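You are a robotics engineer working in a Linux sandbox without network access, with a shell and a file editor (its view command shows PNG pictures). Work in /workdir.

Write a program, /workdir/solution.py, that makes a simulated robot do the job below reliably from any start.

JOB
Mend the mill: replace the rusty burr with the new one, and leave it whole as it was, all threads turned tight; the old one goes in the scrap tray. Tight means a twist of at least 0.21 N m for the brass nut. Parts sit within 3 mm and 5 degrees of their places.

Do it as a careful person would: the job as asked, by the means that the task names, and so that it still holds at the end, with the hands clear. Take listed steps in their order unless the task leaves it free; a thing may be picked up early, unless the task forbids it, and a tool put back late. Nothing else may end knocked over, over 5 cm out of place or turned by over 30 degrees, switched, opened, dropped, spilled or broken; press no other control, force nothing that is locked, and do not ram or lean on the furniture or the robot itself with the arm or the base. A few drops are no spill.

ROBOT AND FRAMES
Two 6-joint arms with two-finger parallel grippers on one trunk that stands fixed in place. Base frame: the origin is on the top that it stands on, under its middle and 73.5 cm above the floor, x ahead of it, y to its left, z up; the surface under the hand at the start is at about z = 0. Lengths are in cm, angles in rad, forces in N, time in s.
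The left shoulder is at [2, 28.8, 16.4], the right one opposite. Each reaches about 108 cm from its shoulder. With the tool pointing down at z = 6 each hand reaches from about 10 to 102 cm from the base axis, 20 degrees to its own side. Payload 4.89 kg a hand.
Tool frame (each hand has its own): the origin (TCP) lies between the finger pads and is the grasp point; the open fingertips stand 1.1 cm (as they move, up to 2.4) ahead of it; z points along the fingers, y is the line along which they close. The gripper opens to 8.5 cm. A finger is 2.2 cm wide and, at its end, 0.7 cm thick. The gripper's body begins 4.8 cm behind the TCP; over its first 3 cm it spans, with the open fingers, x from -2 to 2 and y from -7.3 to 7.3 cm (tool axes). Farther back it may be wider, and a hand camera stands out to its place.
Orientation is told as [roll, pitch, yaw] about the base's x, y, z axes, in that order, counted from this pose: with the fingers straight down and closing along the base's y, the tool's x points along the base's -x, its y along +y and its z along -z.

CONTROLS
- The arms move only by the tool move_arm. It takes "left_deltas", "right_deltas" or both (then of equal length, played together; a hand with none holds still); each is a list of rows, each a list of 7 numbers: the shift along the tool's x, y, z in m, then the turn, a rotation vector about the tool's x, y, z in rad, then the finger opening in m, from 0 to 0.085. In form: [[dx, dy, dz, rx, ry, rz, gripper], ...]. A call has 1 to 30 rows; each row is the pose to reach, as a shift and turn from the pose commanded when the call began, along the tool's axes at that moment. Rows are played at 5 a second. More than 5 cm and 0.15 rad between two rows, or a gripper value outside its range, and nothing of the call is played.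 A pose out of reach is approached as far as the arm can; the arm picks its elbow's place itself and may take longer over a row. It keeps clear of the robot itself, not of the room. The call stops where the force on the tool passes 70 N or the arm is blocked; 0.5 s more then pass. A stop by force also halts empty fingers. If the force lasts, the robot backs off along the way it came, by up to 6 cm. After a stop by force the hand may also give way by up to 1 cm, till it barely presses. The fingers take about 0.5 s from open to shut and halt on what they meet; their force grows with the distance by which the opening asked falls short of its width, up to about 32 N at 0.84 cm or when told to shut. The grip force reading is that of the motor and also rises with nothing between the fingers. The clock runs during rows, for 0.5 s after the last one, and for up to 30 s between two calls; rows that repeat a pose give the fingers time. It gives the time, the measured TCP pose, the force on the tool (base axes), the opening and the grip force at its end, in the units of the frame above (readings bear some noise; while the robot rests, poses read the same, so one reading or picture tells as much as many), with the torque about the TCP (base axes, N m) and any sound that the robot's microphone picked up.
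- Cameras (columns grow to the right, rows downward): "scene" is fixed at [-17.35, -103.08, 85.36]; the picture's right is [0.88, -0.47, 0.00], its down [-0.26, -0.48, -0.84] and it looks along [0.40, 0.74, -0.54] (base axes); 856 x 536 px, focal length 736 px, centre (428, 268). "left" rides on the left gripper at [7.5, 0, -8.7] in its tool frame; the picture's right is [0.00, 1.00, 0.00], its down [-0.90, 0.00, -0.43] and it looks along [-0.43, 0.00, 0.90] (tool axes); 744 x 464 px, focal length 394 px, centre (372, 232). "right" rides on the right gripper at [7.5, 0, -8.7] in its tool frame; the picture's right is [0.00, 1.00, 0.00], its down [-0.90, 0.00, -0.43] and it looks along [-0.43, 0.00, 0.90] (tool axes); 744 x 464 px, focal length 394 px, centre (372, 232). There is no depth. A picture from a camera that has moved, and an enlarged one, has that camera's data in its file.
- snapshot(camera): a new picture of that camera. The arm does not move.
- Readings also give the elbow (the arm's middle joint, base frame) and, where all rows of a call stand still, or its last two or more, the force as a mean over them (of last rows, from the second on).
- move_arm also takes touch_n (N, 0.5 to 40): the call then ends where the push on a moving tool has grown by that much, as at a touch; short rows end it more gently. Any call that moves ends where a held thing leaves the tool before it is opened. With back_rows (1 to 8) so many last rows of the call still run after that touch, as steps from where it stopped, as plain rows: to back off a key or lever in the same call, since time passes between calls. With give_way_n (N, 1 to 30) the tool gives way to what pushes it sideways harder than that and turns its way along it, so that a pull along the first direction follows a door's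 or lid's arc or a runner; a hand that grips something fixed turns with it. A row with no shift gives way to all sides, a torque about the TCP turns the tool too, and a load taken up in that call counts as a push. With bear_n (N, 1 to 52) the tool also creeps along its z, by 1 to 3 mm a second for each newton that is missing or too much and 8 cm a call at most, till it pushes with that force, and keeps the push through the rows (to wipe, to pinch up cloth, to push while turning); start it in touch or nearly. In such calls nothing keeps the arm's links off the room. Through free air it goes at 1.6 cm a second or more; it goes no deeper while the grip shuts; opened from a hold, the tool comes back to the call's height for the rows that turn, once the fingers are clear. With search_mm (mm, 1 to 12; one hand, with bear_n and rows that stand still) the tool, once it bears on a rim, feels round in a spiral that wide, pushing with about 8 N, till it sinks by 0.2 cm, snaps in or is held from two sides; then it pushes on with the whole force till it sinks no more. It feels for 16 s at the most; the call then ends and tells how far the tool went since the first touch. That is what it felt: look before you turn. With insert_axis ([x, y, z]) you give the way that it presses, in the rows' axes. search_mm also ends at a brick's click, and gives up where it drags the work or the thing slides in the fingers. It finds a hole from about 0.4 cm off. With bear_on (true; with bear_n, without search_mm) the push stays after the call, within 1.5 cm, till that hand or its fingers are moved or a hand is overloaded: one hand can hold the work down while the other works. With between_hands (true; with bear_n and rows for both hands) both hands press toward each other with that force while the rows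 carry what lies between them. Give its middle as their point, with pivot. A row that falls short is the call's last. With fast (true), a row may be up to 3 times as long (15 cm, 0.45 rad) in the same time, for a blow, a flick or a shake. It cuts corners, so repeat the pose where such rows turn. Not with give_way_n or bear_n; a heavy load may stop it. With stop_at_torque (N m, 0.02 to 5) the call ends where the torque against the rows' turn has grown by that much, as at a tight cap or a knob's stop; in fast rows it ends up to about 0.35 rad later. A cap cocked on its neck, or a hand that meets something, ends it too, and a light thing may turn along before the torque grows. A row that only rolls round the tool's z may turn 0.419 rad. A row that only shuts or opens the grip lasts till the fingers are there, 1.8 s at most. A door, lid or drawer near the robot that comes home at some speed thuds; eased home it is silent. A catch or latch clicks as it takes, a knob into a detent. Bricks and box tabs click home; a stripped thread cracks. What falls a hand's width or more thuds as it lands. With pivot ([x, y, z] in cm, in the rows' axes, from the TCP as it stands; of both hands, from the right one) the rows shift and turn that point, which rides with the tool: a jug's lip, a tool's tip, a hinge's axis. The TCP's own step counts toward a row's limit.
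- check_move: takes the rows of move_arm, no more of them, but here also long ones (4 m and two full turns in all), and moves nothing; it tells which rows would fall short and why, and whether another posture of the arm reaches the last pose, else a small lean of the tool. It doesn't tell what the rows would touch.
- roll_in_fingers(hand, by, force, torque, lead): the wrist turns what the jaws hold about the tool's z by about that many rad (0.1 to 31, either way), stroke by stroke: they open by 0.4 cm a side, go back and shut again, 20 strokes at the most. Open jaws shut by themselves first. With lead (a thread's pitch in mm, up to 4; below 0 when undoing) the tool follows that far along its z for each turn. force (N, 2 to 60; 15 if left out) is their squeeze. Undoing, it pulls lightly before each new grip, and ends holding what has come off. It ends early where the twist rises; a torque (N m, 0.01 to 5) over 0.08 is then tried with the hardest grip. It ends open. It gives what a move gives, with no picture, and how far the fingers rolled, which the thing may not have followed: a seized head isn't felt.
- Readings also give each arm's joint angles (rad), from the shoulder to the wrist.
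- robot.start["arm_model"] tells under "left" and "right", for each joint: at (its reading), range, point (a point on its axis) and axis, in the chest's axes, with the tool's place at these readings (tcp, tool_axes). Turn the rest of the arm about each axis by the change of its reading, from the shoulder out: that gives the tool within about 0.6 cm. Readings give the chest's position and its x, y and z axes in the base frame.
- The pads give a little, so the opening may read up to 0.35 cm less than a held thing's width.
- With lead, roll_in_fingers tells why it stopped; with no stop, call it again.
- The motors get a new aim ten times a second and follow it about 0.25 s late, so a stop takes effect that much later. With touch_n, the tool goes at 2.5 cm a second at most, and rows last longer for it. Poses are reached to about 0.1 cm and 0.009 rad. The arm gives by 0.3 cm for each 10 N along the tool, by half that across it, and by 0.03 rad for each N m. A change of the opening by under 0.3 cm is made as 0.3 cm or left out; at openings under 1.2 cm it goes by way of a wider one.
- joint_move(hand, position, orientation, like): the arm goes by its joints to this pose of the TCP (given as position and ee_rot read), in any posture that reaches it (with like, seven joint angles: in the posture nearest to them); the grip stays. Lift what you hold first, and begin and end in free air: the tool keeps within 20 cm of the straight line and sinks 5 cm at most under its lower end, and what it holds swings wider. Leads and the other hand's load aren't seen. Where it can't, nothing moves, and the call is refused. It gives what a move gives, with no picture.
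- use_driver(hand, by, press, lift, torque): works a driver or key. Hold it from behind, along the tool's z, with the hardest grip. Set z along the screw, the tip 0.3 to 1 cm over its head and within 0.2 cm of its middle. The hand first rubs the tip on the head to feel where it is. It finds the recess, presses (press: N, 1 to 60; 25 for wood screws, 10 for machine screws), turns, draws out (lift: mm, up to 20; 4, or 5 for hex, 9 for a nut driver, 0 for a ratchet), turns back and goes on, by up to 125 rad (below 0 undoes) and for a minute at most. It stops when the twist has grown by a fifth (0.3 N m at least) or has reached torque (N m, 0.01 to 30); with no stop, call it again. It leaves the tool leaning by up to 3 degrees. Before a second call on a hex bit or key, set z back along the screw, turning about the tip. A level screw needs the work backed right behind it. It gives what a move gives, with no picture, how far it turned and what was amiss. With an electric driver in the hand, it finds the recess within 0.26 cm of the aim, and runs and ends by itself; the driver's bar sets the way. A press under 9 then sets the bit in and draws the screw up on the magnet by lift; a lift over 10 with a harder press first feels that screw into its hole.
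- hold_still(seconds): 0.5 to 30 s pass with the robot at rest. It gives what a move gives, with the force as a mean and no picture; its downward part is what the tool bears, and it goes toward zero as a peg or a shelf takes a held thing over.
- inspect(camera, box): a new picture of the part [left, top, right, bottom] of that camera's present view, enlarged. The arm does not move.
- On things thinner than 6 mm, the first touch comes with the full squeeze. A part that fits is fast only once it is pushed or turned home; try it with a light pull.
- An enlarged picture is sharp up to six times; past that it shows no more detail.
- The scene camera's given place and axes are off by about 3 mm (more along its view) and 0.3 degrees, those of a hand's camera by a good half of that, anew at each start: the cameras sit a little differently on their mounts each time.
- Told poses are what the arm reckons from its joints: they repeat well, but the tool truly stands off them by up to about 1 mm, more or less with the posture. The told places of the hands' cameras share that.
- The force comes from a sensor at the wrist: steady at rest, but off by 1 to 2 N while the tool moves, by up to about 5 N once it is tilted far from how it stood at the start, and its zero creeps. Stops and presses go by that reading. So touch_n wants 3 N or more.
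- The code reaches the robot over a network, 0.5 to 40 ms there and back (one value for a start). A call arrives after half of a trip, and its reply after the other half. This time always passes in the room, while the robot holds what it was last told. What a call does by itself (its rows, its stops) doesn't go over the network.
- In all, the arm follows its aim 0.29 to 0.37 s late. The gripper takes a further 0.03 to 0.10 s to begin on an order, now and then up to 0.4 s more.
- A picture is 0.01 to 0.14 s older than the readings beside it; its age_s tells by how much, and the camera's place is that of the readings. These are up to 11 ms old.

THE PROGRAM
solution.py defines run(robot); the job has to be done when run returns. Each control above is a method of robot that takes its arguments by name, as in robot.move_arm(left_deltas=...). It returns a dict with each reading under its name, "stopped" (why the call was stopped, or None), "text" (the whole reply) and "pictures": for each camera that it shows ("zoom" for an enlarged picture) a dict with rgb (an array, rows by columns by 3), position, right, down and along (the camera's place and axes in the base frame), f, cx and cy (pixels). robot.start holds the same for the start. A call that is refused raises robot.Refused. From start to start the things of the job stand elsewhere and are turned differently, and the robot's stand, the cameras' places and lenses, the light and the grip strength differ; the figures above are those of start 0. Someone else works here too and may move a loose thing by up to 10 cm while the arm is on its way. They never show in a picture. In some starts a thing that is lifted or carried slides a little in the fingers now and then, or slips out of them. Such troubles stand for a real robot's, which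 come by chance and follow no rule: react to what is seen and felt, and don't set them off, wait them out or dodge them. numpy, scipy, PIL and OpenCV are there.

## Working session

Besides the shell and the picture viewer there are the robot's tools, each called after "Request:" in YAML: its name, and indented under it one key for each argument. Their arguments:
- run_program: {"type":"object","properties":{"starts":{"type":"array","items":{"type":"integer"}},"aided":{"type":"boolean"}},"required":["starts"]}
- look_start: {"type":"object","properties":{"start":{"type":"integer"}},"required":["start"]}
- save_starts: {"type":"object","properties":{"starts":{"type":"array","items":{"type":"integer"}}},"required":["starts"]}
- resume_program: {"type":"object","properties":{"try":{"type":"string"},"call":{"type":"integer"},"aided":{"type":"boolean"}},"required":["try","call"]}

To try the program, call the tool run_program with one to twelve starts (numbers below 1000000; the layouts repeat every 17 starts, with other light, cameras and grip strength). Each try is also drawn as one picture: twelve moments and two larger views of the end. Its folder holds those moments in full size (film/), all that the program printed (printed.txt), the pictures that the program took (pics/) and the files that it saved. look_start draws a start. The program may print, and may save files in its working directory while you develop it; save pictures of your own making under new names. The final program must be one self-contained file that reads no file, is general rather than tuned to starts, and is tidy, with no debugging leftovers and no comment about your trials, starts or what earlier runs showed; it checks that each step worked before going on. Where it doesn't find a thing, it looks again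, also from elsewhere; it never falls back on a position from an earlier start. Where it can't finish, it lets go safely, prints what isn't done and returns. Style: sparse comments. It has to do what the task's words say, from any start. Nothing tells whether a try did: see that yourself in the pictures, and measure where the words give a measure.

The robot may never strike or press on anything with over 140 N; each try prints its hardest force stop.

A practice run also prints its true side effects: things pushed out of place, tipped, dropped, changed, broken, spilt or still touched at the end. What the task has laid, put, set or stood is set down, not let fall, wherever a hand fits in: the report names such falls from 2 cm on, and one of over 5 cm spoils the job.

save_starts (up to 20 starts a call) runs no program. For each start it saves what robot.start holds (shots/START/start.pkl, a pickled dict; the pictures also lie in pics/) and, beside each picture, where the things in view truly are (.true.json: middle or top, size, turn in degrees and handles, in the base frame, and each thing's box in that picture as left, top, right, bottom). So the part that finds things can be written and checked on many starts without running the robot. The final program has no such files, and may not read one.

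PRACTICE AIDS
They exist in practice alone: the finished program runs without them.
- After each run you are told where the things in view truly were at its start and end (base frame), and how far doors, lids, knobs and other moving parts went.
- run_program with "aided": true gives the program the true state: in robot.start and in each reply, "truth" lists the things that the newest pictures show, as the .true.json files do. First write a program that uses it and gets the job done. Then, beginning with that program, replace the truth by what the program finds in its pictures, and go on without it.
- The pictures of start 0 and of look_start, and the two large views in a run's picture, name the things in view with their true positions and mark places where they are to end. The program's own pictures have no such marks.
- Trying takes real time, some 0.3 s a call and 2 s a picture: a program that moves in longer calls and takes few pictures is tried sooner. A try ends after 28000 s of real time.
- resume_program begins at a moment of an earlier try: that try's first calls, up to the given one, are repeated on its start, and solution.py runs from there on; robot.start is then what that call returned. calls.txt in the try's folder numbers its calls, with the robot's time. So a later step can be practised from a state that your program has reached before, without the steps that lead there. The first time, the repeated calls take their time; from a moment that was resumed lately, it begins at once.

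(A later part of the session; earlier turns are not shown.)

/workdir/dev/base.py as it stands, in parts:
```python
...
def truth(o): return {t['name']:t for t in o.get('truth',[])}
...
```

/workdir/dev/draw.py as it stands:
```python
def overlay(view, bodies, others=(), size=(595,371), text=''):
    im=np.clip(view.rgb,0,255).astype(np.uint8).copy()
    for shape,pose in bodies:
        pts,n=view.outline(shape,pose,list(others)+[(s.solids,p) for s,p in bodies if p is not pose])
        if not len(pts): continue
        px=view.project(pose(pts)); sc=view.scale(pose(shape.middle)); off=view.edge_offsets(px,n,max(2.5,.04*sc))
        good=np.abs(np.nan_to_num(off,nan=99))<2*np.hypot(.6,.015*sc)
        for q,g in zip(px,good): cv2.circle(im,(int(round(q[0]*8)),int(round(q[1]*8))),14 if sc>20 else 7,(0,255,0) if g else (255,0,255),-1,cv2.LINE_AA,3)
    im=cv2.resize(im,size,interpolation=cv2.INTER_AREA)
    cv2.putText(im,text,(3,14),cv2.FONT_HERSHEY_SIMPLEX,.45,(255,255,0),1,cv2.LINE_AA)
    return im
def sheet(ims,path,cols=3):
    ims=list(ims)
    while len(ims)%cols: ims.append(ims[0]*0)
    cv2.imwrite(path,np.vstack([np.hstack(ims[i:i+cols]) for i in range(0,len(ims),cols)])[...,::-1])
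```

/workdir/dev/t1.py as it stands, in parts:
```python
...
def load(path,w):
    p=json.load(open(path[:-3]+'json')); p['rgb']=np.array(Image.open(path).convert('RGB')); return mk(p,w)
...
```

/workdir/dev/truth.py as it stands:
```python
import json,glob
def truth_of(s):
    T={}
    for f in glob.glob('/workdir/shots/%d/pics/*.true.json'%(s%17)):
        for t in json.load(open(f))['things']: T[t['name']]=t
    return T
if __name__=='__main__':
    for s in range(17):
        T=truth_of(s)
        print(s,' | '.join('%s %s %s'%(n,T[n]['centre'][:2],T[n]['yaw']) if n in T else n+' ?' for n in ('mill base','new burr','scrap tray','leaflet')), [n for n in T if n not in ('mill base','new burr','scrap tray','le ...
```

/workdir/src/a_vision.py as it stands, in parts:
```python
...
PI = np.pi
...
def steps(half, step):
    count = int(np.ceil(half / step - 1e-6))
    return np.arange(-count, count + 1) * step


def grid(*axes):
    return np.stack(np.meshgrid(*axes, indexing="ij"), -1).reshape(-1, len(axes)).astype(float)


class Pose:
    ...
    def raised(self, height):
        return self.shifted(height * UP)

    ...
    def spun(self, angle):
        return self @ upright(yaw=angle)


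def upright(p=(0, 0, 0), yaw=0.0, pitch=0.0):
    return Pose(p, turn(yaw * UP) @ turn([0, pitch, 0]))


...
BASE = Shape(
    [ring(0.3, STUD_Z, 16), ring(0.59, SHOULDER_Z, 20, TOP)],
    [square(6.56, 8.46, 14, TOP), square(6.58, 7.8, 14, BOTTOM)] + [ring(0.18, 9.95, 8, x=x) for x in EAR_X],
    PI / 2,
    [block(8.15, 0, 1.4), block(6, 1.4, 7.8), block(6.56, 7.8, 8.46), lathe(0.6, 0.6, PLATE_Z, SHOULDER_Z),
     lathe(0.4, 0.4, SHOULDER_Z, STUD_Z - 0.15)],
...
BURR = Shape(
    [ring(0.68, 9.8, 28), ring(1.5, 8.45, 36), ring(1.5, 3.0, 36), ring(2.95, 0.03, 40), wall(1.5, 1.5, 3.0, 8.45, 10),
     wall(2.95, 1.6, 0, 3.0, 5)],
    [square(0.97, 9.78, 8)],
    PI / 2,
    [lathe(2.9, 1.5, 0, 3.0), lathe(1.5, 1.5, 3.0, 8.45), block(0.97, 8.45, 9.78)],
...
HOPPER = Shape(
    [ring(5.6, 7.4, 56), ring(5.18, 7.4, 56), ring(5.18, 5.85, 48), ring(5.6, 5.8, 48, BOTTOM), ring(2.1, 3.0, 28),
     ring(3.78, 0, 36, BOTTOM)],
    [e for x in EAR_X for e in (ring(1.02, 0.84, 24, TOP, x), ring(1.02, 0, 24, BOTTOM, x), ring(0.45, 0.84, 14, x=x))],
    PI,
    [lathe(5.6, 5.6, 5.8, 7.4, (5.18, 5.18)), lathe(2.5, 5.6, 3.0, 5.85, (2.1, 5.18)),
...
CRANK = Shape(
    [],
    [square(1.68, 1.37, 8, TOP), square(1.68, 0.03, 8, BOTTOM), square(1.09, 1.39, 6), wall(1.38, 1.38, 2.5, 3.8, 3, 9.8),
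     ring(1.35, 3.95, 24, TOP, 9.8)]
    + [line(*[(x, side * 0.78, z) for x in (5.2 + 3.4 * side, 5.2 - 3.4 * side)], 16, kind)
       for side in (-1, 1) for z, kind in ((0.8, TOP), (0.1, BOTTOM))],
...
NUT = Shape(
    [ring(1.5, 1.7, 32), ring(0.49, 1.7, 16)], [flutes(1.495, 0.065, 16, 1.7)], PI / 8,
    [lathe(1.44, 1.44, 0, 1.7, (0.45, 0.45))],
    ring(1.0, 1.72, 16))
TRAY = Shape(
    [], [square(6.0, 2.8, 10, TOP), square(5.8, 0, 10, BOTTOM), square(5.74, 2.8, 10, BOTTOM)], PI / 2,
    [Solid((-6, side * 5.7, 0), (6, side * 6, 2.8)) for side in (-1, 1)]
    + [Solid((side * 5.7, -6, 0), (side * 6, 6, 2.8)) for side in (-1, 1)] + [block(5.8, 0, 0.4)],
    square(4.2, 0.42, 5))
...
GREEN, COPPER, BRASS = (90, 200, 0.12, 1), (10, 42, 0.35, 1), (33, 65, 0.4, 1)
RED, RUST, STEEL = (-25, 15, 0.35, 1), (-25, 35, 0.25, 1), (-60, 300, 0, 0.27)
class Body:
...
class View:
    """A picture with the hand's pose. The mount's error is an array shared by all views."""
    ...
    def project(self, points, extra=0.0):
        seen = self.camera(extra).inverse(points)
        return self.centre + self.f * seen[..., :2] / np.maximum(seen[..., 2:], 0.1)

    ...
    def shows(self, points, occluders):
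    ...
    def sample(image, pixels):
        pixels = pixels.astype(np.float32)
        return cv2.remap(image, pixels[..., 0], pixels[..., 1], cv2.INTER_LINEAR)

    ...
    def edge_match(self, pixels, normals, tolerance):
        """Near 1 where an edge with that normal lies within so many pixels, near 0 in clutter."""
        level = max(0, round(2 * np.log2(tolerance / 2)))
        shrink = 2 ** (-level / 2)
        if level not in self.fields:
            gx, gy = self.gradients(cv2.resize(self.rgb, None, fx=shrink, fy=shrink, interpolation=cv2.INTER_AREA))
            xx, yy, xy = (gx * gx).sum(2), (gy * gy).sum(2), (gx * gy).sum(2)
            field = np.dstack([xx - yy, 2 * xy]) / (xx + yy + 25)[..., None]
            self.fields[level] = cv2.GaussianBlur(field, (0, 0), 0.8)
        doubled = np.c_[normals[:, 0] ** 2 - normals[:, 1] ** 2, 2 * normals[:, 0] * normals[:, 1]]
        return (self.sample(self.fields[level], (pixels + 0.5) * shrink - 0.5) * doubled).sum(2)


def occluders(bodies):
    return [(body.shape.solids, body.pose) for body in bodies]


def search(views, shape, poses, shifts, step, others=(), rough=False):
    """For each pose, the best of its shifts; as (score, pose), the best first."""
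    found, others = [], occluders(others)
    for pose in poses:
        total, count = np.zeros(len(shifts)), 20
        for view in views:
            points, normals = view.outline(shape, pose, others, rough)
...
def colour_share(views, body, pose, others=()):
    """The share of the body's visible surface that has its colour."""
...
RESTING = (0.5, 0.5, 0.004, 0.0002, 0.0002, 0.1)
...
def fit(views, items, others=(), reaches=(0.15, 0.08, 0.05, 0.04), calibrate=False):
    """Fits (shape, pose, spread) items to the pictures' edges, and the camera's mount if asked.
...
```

View /workdir/pics/a.png

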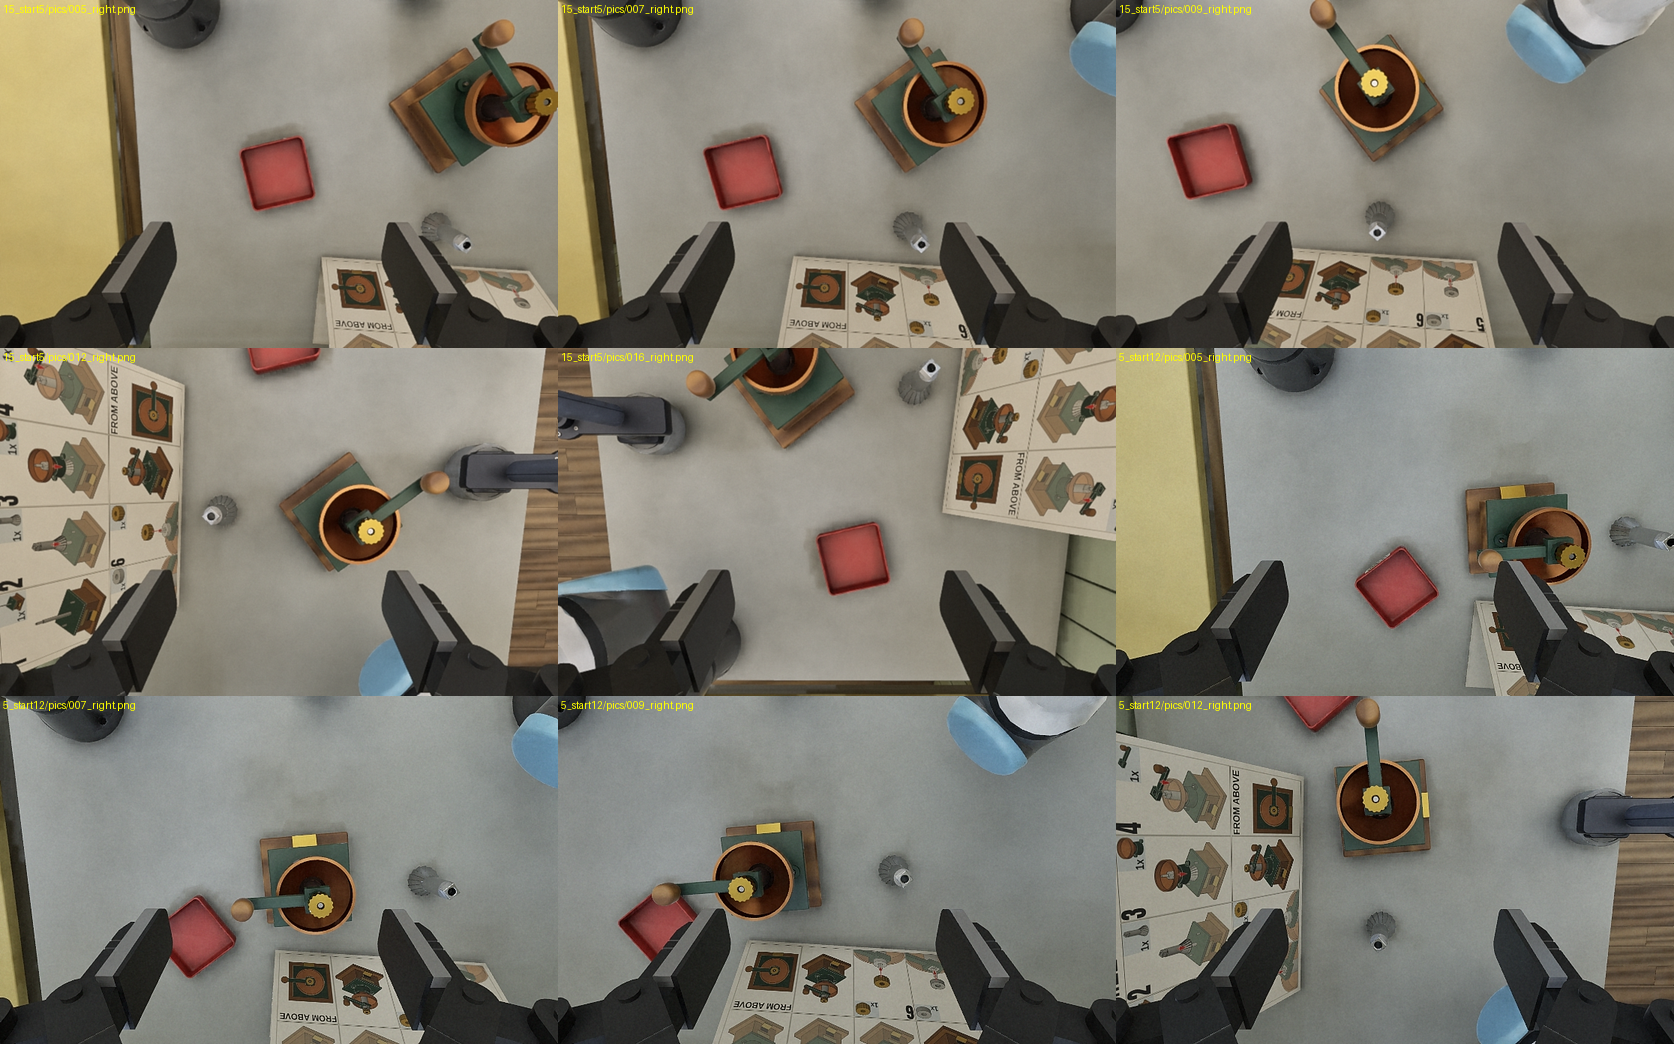

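```bash
cd /workdir; cat > dev/t2.py <<'E'
import pickle,json,time,sys
exec(open('src/a_vision.py').read()); exec(open('dev/draw.py').read()); exec(open('dev/truth.py').read().split('if __name__')[0])
def views_of(s):
    err=np.zeros(6)
    return [View(p,Pose(hp,hR),w,err) for p,hp,hR,w in pickle.load(open('runs/015_start%d/survey.pkl'%s,'rb'))]
def find(V,body,z,yaws,rough,others=(),step=.4):
    r=search(V,body.shape,[upright(c,y) for c in grid(np.arange(14,60,8),np.arange(-40,41,8),[z]) for y in yaws],grid(steps(4,step),steps(4,step),[0]),step,others,rough=rough)
    out=[]
    for s,p in r:
        if all(np.linalg.norm(p.p-q.p)>2 for _,q in out): out.append((s,p))
        if len(out)==4: break
    res=[]
    for s,p in out:
        if rough:
            p=search(V,body.shape,[p.spun(a) for a in np.arange(0,body.shape.period,.1)],grid(steps(.4,.2),steps(.4,.2),[0]),.2,others)[0][1]
        (q,p),=fit(V,[(body.shape,p,RESTING)],others,reaches=(.4,.25,.15))
        res.append((s,q,colour_share(V,body,p,others),p))
    return res
if __name__=='__main__':
  for s in [0, 1, 2, 3, 4, 5, 7, 10, 12, 13, 14, 15]:
    V=views_of(s)[:3]
    for body,z,yaws,rough in ((Body('hopper',HOPPER,COPPER),8.5,[0],True),(Body('tray',TRAY,RED),0,np.arange(8)*PI/16,False),(Body('burr',BURR,STEEL),0,[0],True)):
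        t=time.time(); r=find(V,body,z,yaws,rough)
        print(s,body.name,' | '.join('%.2f %.2f %.2f (%.1f %.1f %.0f)'%(a,b,c,*p.p[:2],np.degrees(p.yaw)) for a,b,c,p in r[:3]),'t%.1f'%(time.time()-t))
E
python3 dev/t2.py
```

```text
0 hopper 0.67 0.81 0.93 (26.3 7.4 41) | 0.34 0.33 0.00 (14.0 36.8 37) | 0.26 0.27 0.00 (54.7 31.3 51) t1.0
0 tray 0.73 0.71 1.00 (35.1 -27.6 75) | 0.34 0.36 0.82 (34.1 -26.2 58) | 0.34 0.52 0.00 (55.8 -8.3 -2) t2.8
0 burr 0.51 0.88 1.00 (41.1 -14.4 70) | 0.23 0.37 0.91 (53.0 -12.0 89) | 0.23 0.49 0.68 (56.4 2.5 40) t1.3
1 hopper 0.58 0.75 0.93 (40.8 5.8 135) | 0.30 0.28 0.00 (14.8 35.8 10) | 0.25 0.30 0.00 (12.8 -36.8 128) t1.9
1 tray 0.69 0.76 1.00 (39.3 -26.6 58) | 0.31 0.35 0.05 (37.6 2.3 80) | 0.26 0.39 0.10 (38.0 8.0 -0) t2.9
1 burr 0.47 0.87 1.00 (22.2 -7.8 67) | 0.19 0.30 0.61 (56.3 16.8 9) | 0.18 0.27 0.34 (33.3 7.6 87) t1.2
2 hopper 0.65 0.77 0.97 (26.6 6.7 18) | 0.33 0.27 0.00 (14.3 36.1 2) | 0.31 0.28 0.02 (41.6 -30.0 68) t1.9
2 tray 0.64 0.75 0.98 (46.3 -32.5 75) | 0.32 0.31 0.57 (45.2 -30.5 60) | 0.26 0.52 0.12 (28.7 9.6 -1) t2.7
2 burr 0.43 0.85 1.00 (44.4 -12.1 18) | 0.19 0.30 0.26 (25.7 5.4 51) | 0.19 0.33 0.31 (26.2 10.8 85) t1.3
3 hopper 0.61 0.78 0.96 (38.3 16.5 118) | 0.35 0.24 0.00 (13.7 36.3 8) | 0.28 0.00 1.00 (57.8 38.8 155) t1.7
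3 tray 0.73 0.66 1.00 (42.1 -12.8 0) | 0.30 0.34 0.03 (36.9 12.0 27) | 0.27 0.37 0.00 (58.2 -7.5 78) t2.8
3 burr 0.55 0.81 1.00 (22.9 -0.7 5) | 0.20 0.34 0.21 (31.6 12.4 25) | 0.17 0.34 0.26 (41.9 18.8 80) t1.3
4 hopper 0.60 0.65 0.95 (25.5 11.8 13) | 0.31 0.34 0.00 (14.1 36.9 37) | 0.24 0.07 0.00 (50.6 32.2 -176) t1.8
4 tray 0.68 0.66 1.00 (25.9 -23.4 19) | 0.32 0.52 0.00 (46.6 12.7 23) | 0.32 0.52 0.00 (55.6 -8.0 11) t2.9
4 burr 0.51 0.79 0.99 (24.9 -5.4 23) | 0.22 0.31 0.15 (23.8 12.3 54) | 0.19 0.36 0.77 (47.7 1.4 64) t1.4
5 hopper 0.69 0.82 0.95 (24.9 7.6 36) | 0.33 0.30 0.00 (14.8 36.6 35) | 0.26 0.27 0.00 (58.4 29.1 2) t1.8
5 tray 0.77 0.57 1.00 (36.1 -24.1 13) | 0.47 0.53 0.83 (34.0 -24.6 11) | 0.34 0.36 0.00 (57.4 -10.6 -1) t2.9
5 burr 0.43 0.86 1.00 (47.0 7.1 47) | 0.22 0.38 0.82 (57.0 -14.4 13) | 0.20 0.18 0.00 (32.1 -21.5 14) t1.3
7 hopper 0.63 0.74 0.95 (26.3 14.7 26) | 0.32 0.21 1.00 (55.7 34.5 74) | 0.32 0.31 0.00 (13.8 35.8 5) t1.1
7 tray 0.66 0.56 1.00 (41.9 -22.9 27) | 0.34 0.42 0.00 (51.3 0.3 -1) | 0.34 0.33 0.70 (41.5 -20.1 35) t2.3
7 burr 0.63 0.88 1.00 (28.1 -8.5 11) | 0.23 0.35 0.24 (25.4 16.4 37) | 0.21 0.33 1.00 (56.4 39.6 34) t1.3
10 hopper 0.62 0.84 0.94 (20.4 11.1 31) | 0.32 0.28 0.00 (13.1 35.6 35) | 0.27 0.34 1.00 (53.3 33.0 74) t2.0
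10 tray 0.75 0.49 1.00 (37.6 -20.0 23) | 0.33 0.47 0.00 (57.8 15.1 -1) | 0.32 0.46 0.00 (57.7 4.2 0) t3.0
10 burr 0.42 0.84 1.00 (44.7 1.9 57) | 0.22 0.39 0.85 (55.9 0.3 96) | 0.20 0.52 1.00 (56.3 40.1 17) t0.9
12 hopper 0.63 0.80 0.93 (38.0 -1.8 139) | 0.31 0.32 0.00 (14.0 36.3 37) | 0.24 0.35 0.00 (12.2 -37.0 134) t1.7
12 tray 0.59 0.58 0.94 (49.0 -23.3 38) | 0.31 0.45 0.00 (55.8 -3.0 -3) | 0.29 0.32 0.03 (35.3 -5.2 -1) t1.9
12 burr 0.46 0.83 1.00 (38.5 20.9 35) | 0.24 0.51 0.73 (56.5 17.8 42) | 0.21 0.48 0.97 (56.8 27.7 64) t0.7
13 hopper 0.62 0.59 0.93 (36.4 14.4 156) | 0.31 0.25 0.00 (13.8 36.2 -179) | 0.23 0.00 1.00 (57.8 37.2 178) t0.9
13 tray 0.69 0.44 1.00 (34.4 -7.4 0) | 0.33 0.33 0.75 (34.4 -4.4 1) | 0.27 0.45 0.13 (34.8 16.1 65) t1.5
13 burr 0.49 0.73 1.00 (20.4 -4.7 46) | 0.17 0.35 0.41 (38.9 7.4 62) | 0.17 0.28 0.47 (29.2 12.1 57) t0.7
14 hopper 0.58 0.61 0.92 (41.2 22.0 133) | 0.31 0.33 0.00 (14.0 37.0 0) | 0.28 0.21 0.00 (50.7 31.9 171) t0.9
14 tray 0.70 0.73 1.00 (43.6 -19.1 19) | 0.42 0.52 0.75 (41.6 -19.8 20) | 0.27 0.34 0.74 (43.1 -16.4 44) t1.5
14 burr 0.46 0.80 1.00 (40.4 -5.6 12) | 0.17 0.41 0.05 (44.4 28.6 71) | 0.17 0.27 0.00 (39.1 -17.0 13) t0.7
15 hopper 0.60 0.73 0.95 (35.9 12.6 152) | 0.33 0.26 0.00 (13.3 35.8 178) | 0.24 0.16 0.00 (52.9 29.5 11) t1.0
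15 tray 0.72 0.65 1.00 (30.9 -19.1 66) | 0.29 0.51 0.00 (56.0 21.5 12) | 0.26 0.29 0.00 (58.1 -10.1 1) t1.5
15 burr 0.49 0.82 1.00 (15.7 -5.3 76) | 0.20 0.37 0.91 (57.9 -14.2 11) | 0.19 0.41 0.77 (55.1 10.1 50) t0.8
```

```bash
cd /workdir; python3 - <<'E'
s=open('src/a_vision.py').read()
s=s.replace('''        return (self.sample(self.fields[level], (pixels + 0.5) * shrink - 0.5) * doubled).sum(2)
''','''        return (self.sample(self.fields[level], (pixels + 0.5) * shrink - 0.5) * doubled).sum(2)

    def shows_bare_top(self, points):
        """Whether the points fall in a wide, grey patch without edges."""
        steepness = np.linalg.norm(np.dstack(self.slopes), axis=2)
        smooth = cv2.erode(np.uint8(steepness < max(5.0, 4 * self.noise)), np.ones((3, 3)))
        count, labels = cv2.connectedComponents(smooth, connectivity=4)
        bare = np.zeros(labels.shape, np.float32)
        for label in np.flatnonzero(np.bincount(labels.ravel())[1:] > 0.03 * labels.size) + 1:
            colour = self.rgb[labels == label].mean(0)
            bare[labels == label] = colour.min() > max(60, 0.72 * colour.max())
        return self.sample(bare, self.project(points)[None])[0] > 0.5
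''').replace("count, labels = cv2","_, labels = cv2")
open('src/a_vision.py','w').write(s)
E
cat > dev/t3.py <<'E'
__name__='x'
exec(open('dev/t2.py').read())
ims=[]
for s in [0, 1, 2, 3, 4, 5, 7, 10, 12, 13, 14, 15]:
    V=views_of(s)[:3]; T=truth_of(s)
    m=T['mill base']; P=upright(m['centre'][:2]+[0],np.radians(m['yaw']))
    B=[Body('',BASE,0,P),Body('',HOPPER,0,P.raised(8.5)),Body('',CRANK,0,P.raised(16.95)),Body('',NUT,0,P.raised(19.3)),Body('',BURR,0,upright(T['new burr']['centre'][:2]+[0]))]
    t=T.get('mill scrap')
    if t: B.append(Body('',TRAY,0,upright(t['top'][:2]+[0],np.radians(t['yaw']))))
    cells=grid(np.arange(-5,80),np.arange(-60,50),[0]); seen=np.zeros(len(cells),bool); bare=seen.copy()
    t0=time.time()
    for v in V:
        sh=v.shows(cells,occluders(B)); seen|=sh; bare|=sh&v.shows_bare_top(cells)
    cl=(seen&~bare).reshape(85,110).astype(np.uint8); tall=cv2.morphologyEx(cl,cv2.MORPH_OPEN,np.ones((5,5)))
    im=np.zeros((85,110,3),np.uint8); im[bare.reshape(85,110)]=180; im[cl>0]=(255,200,0); im[tall>0]=(255,0,0)
    ims.append(cv2.resize(im,None,fx=3.5,fy=3.5,interpolation=cv2.INTER_NEAREST)); print(s,round(time.time()-t0,2),[round(v.noise,1) for v in V])
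sheet(ims,'pics/a.png',4)
E
python3 dev/t3.py
```

```text
0 0.17 [0.7, 0.7, 0.7]
1 0.16 [0.8, 0.8, 0.8]
2 0.15 [0.9, 0.9, 0.9]
3 0.16 [0.6, 0.6, 0.6]
4 0.14 [0.8, 0.9, 0.8]
5 0.14 [0.8, 0.8, 0.8]
7 0.15 [1.1, 1.2, 1.2]
10 0.15 [0.7, 0.8, 0.7]
12 0.15 [1.1, 1.1, 1.1]
13 0.16 [0.9, 1.0, 0.9]
14 0.15 [0.6, 0.6, 0.6]
15 0.18 [0.7, 0.8, 0.7]
```

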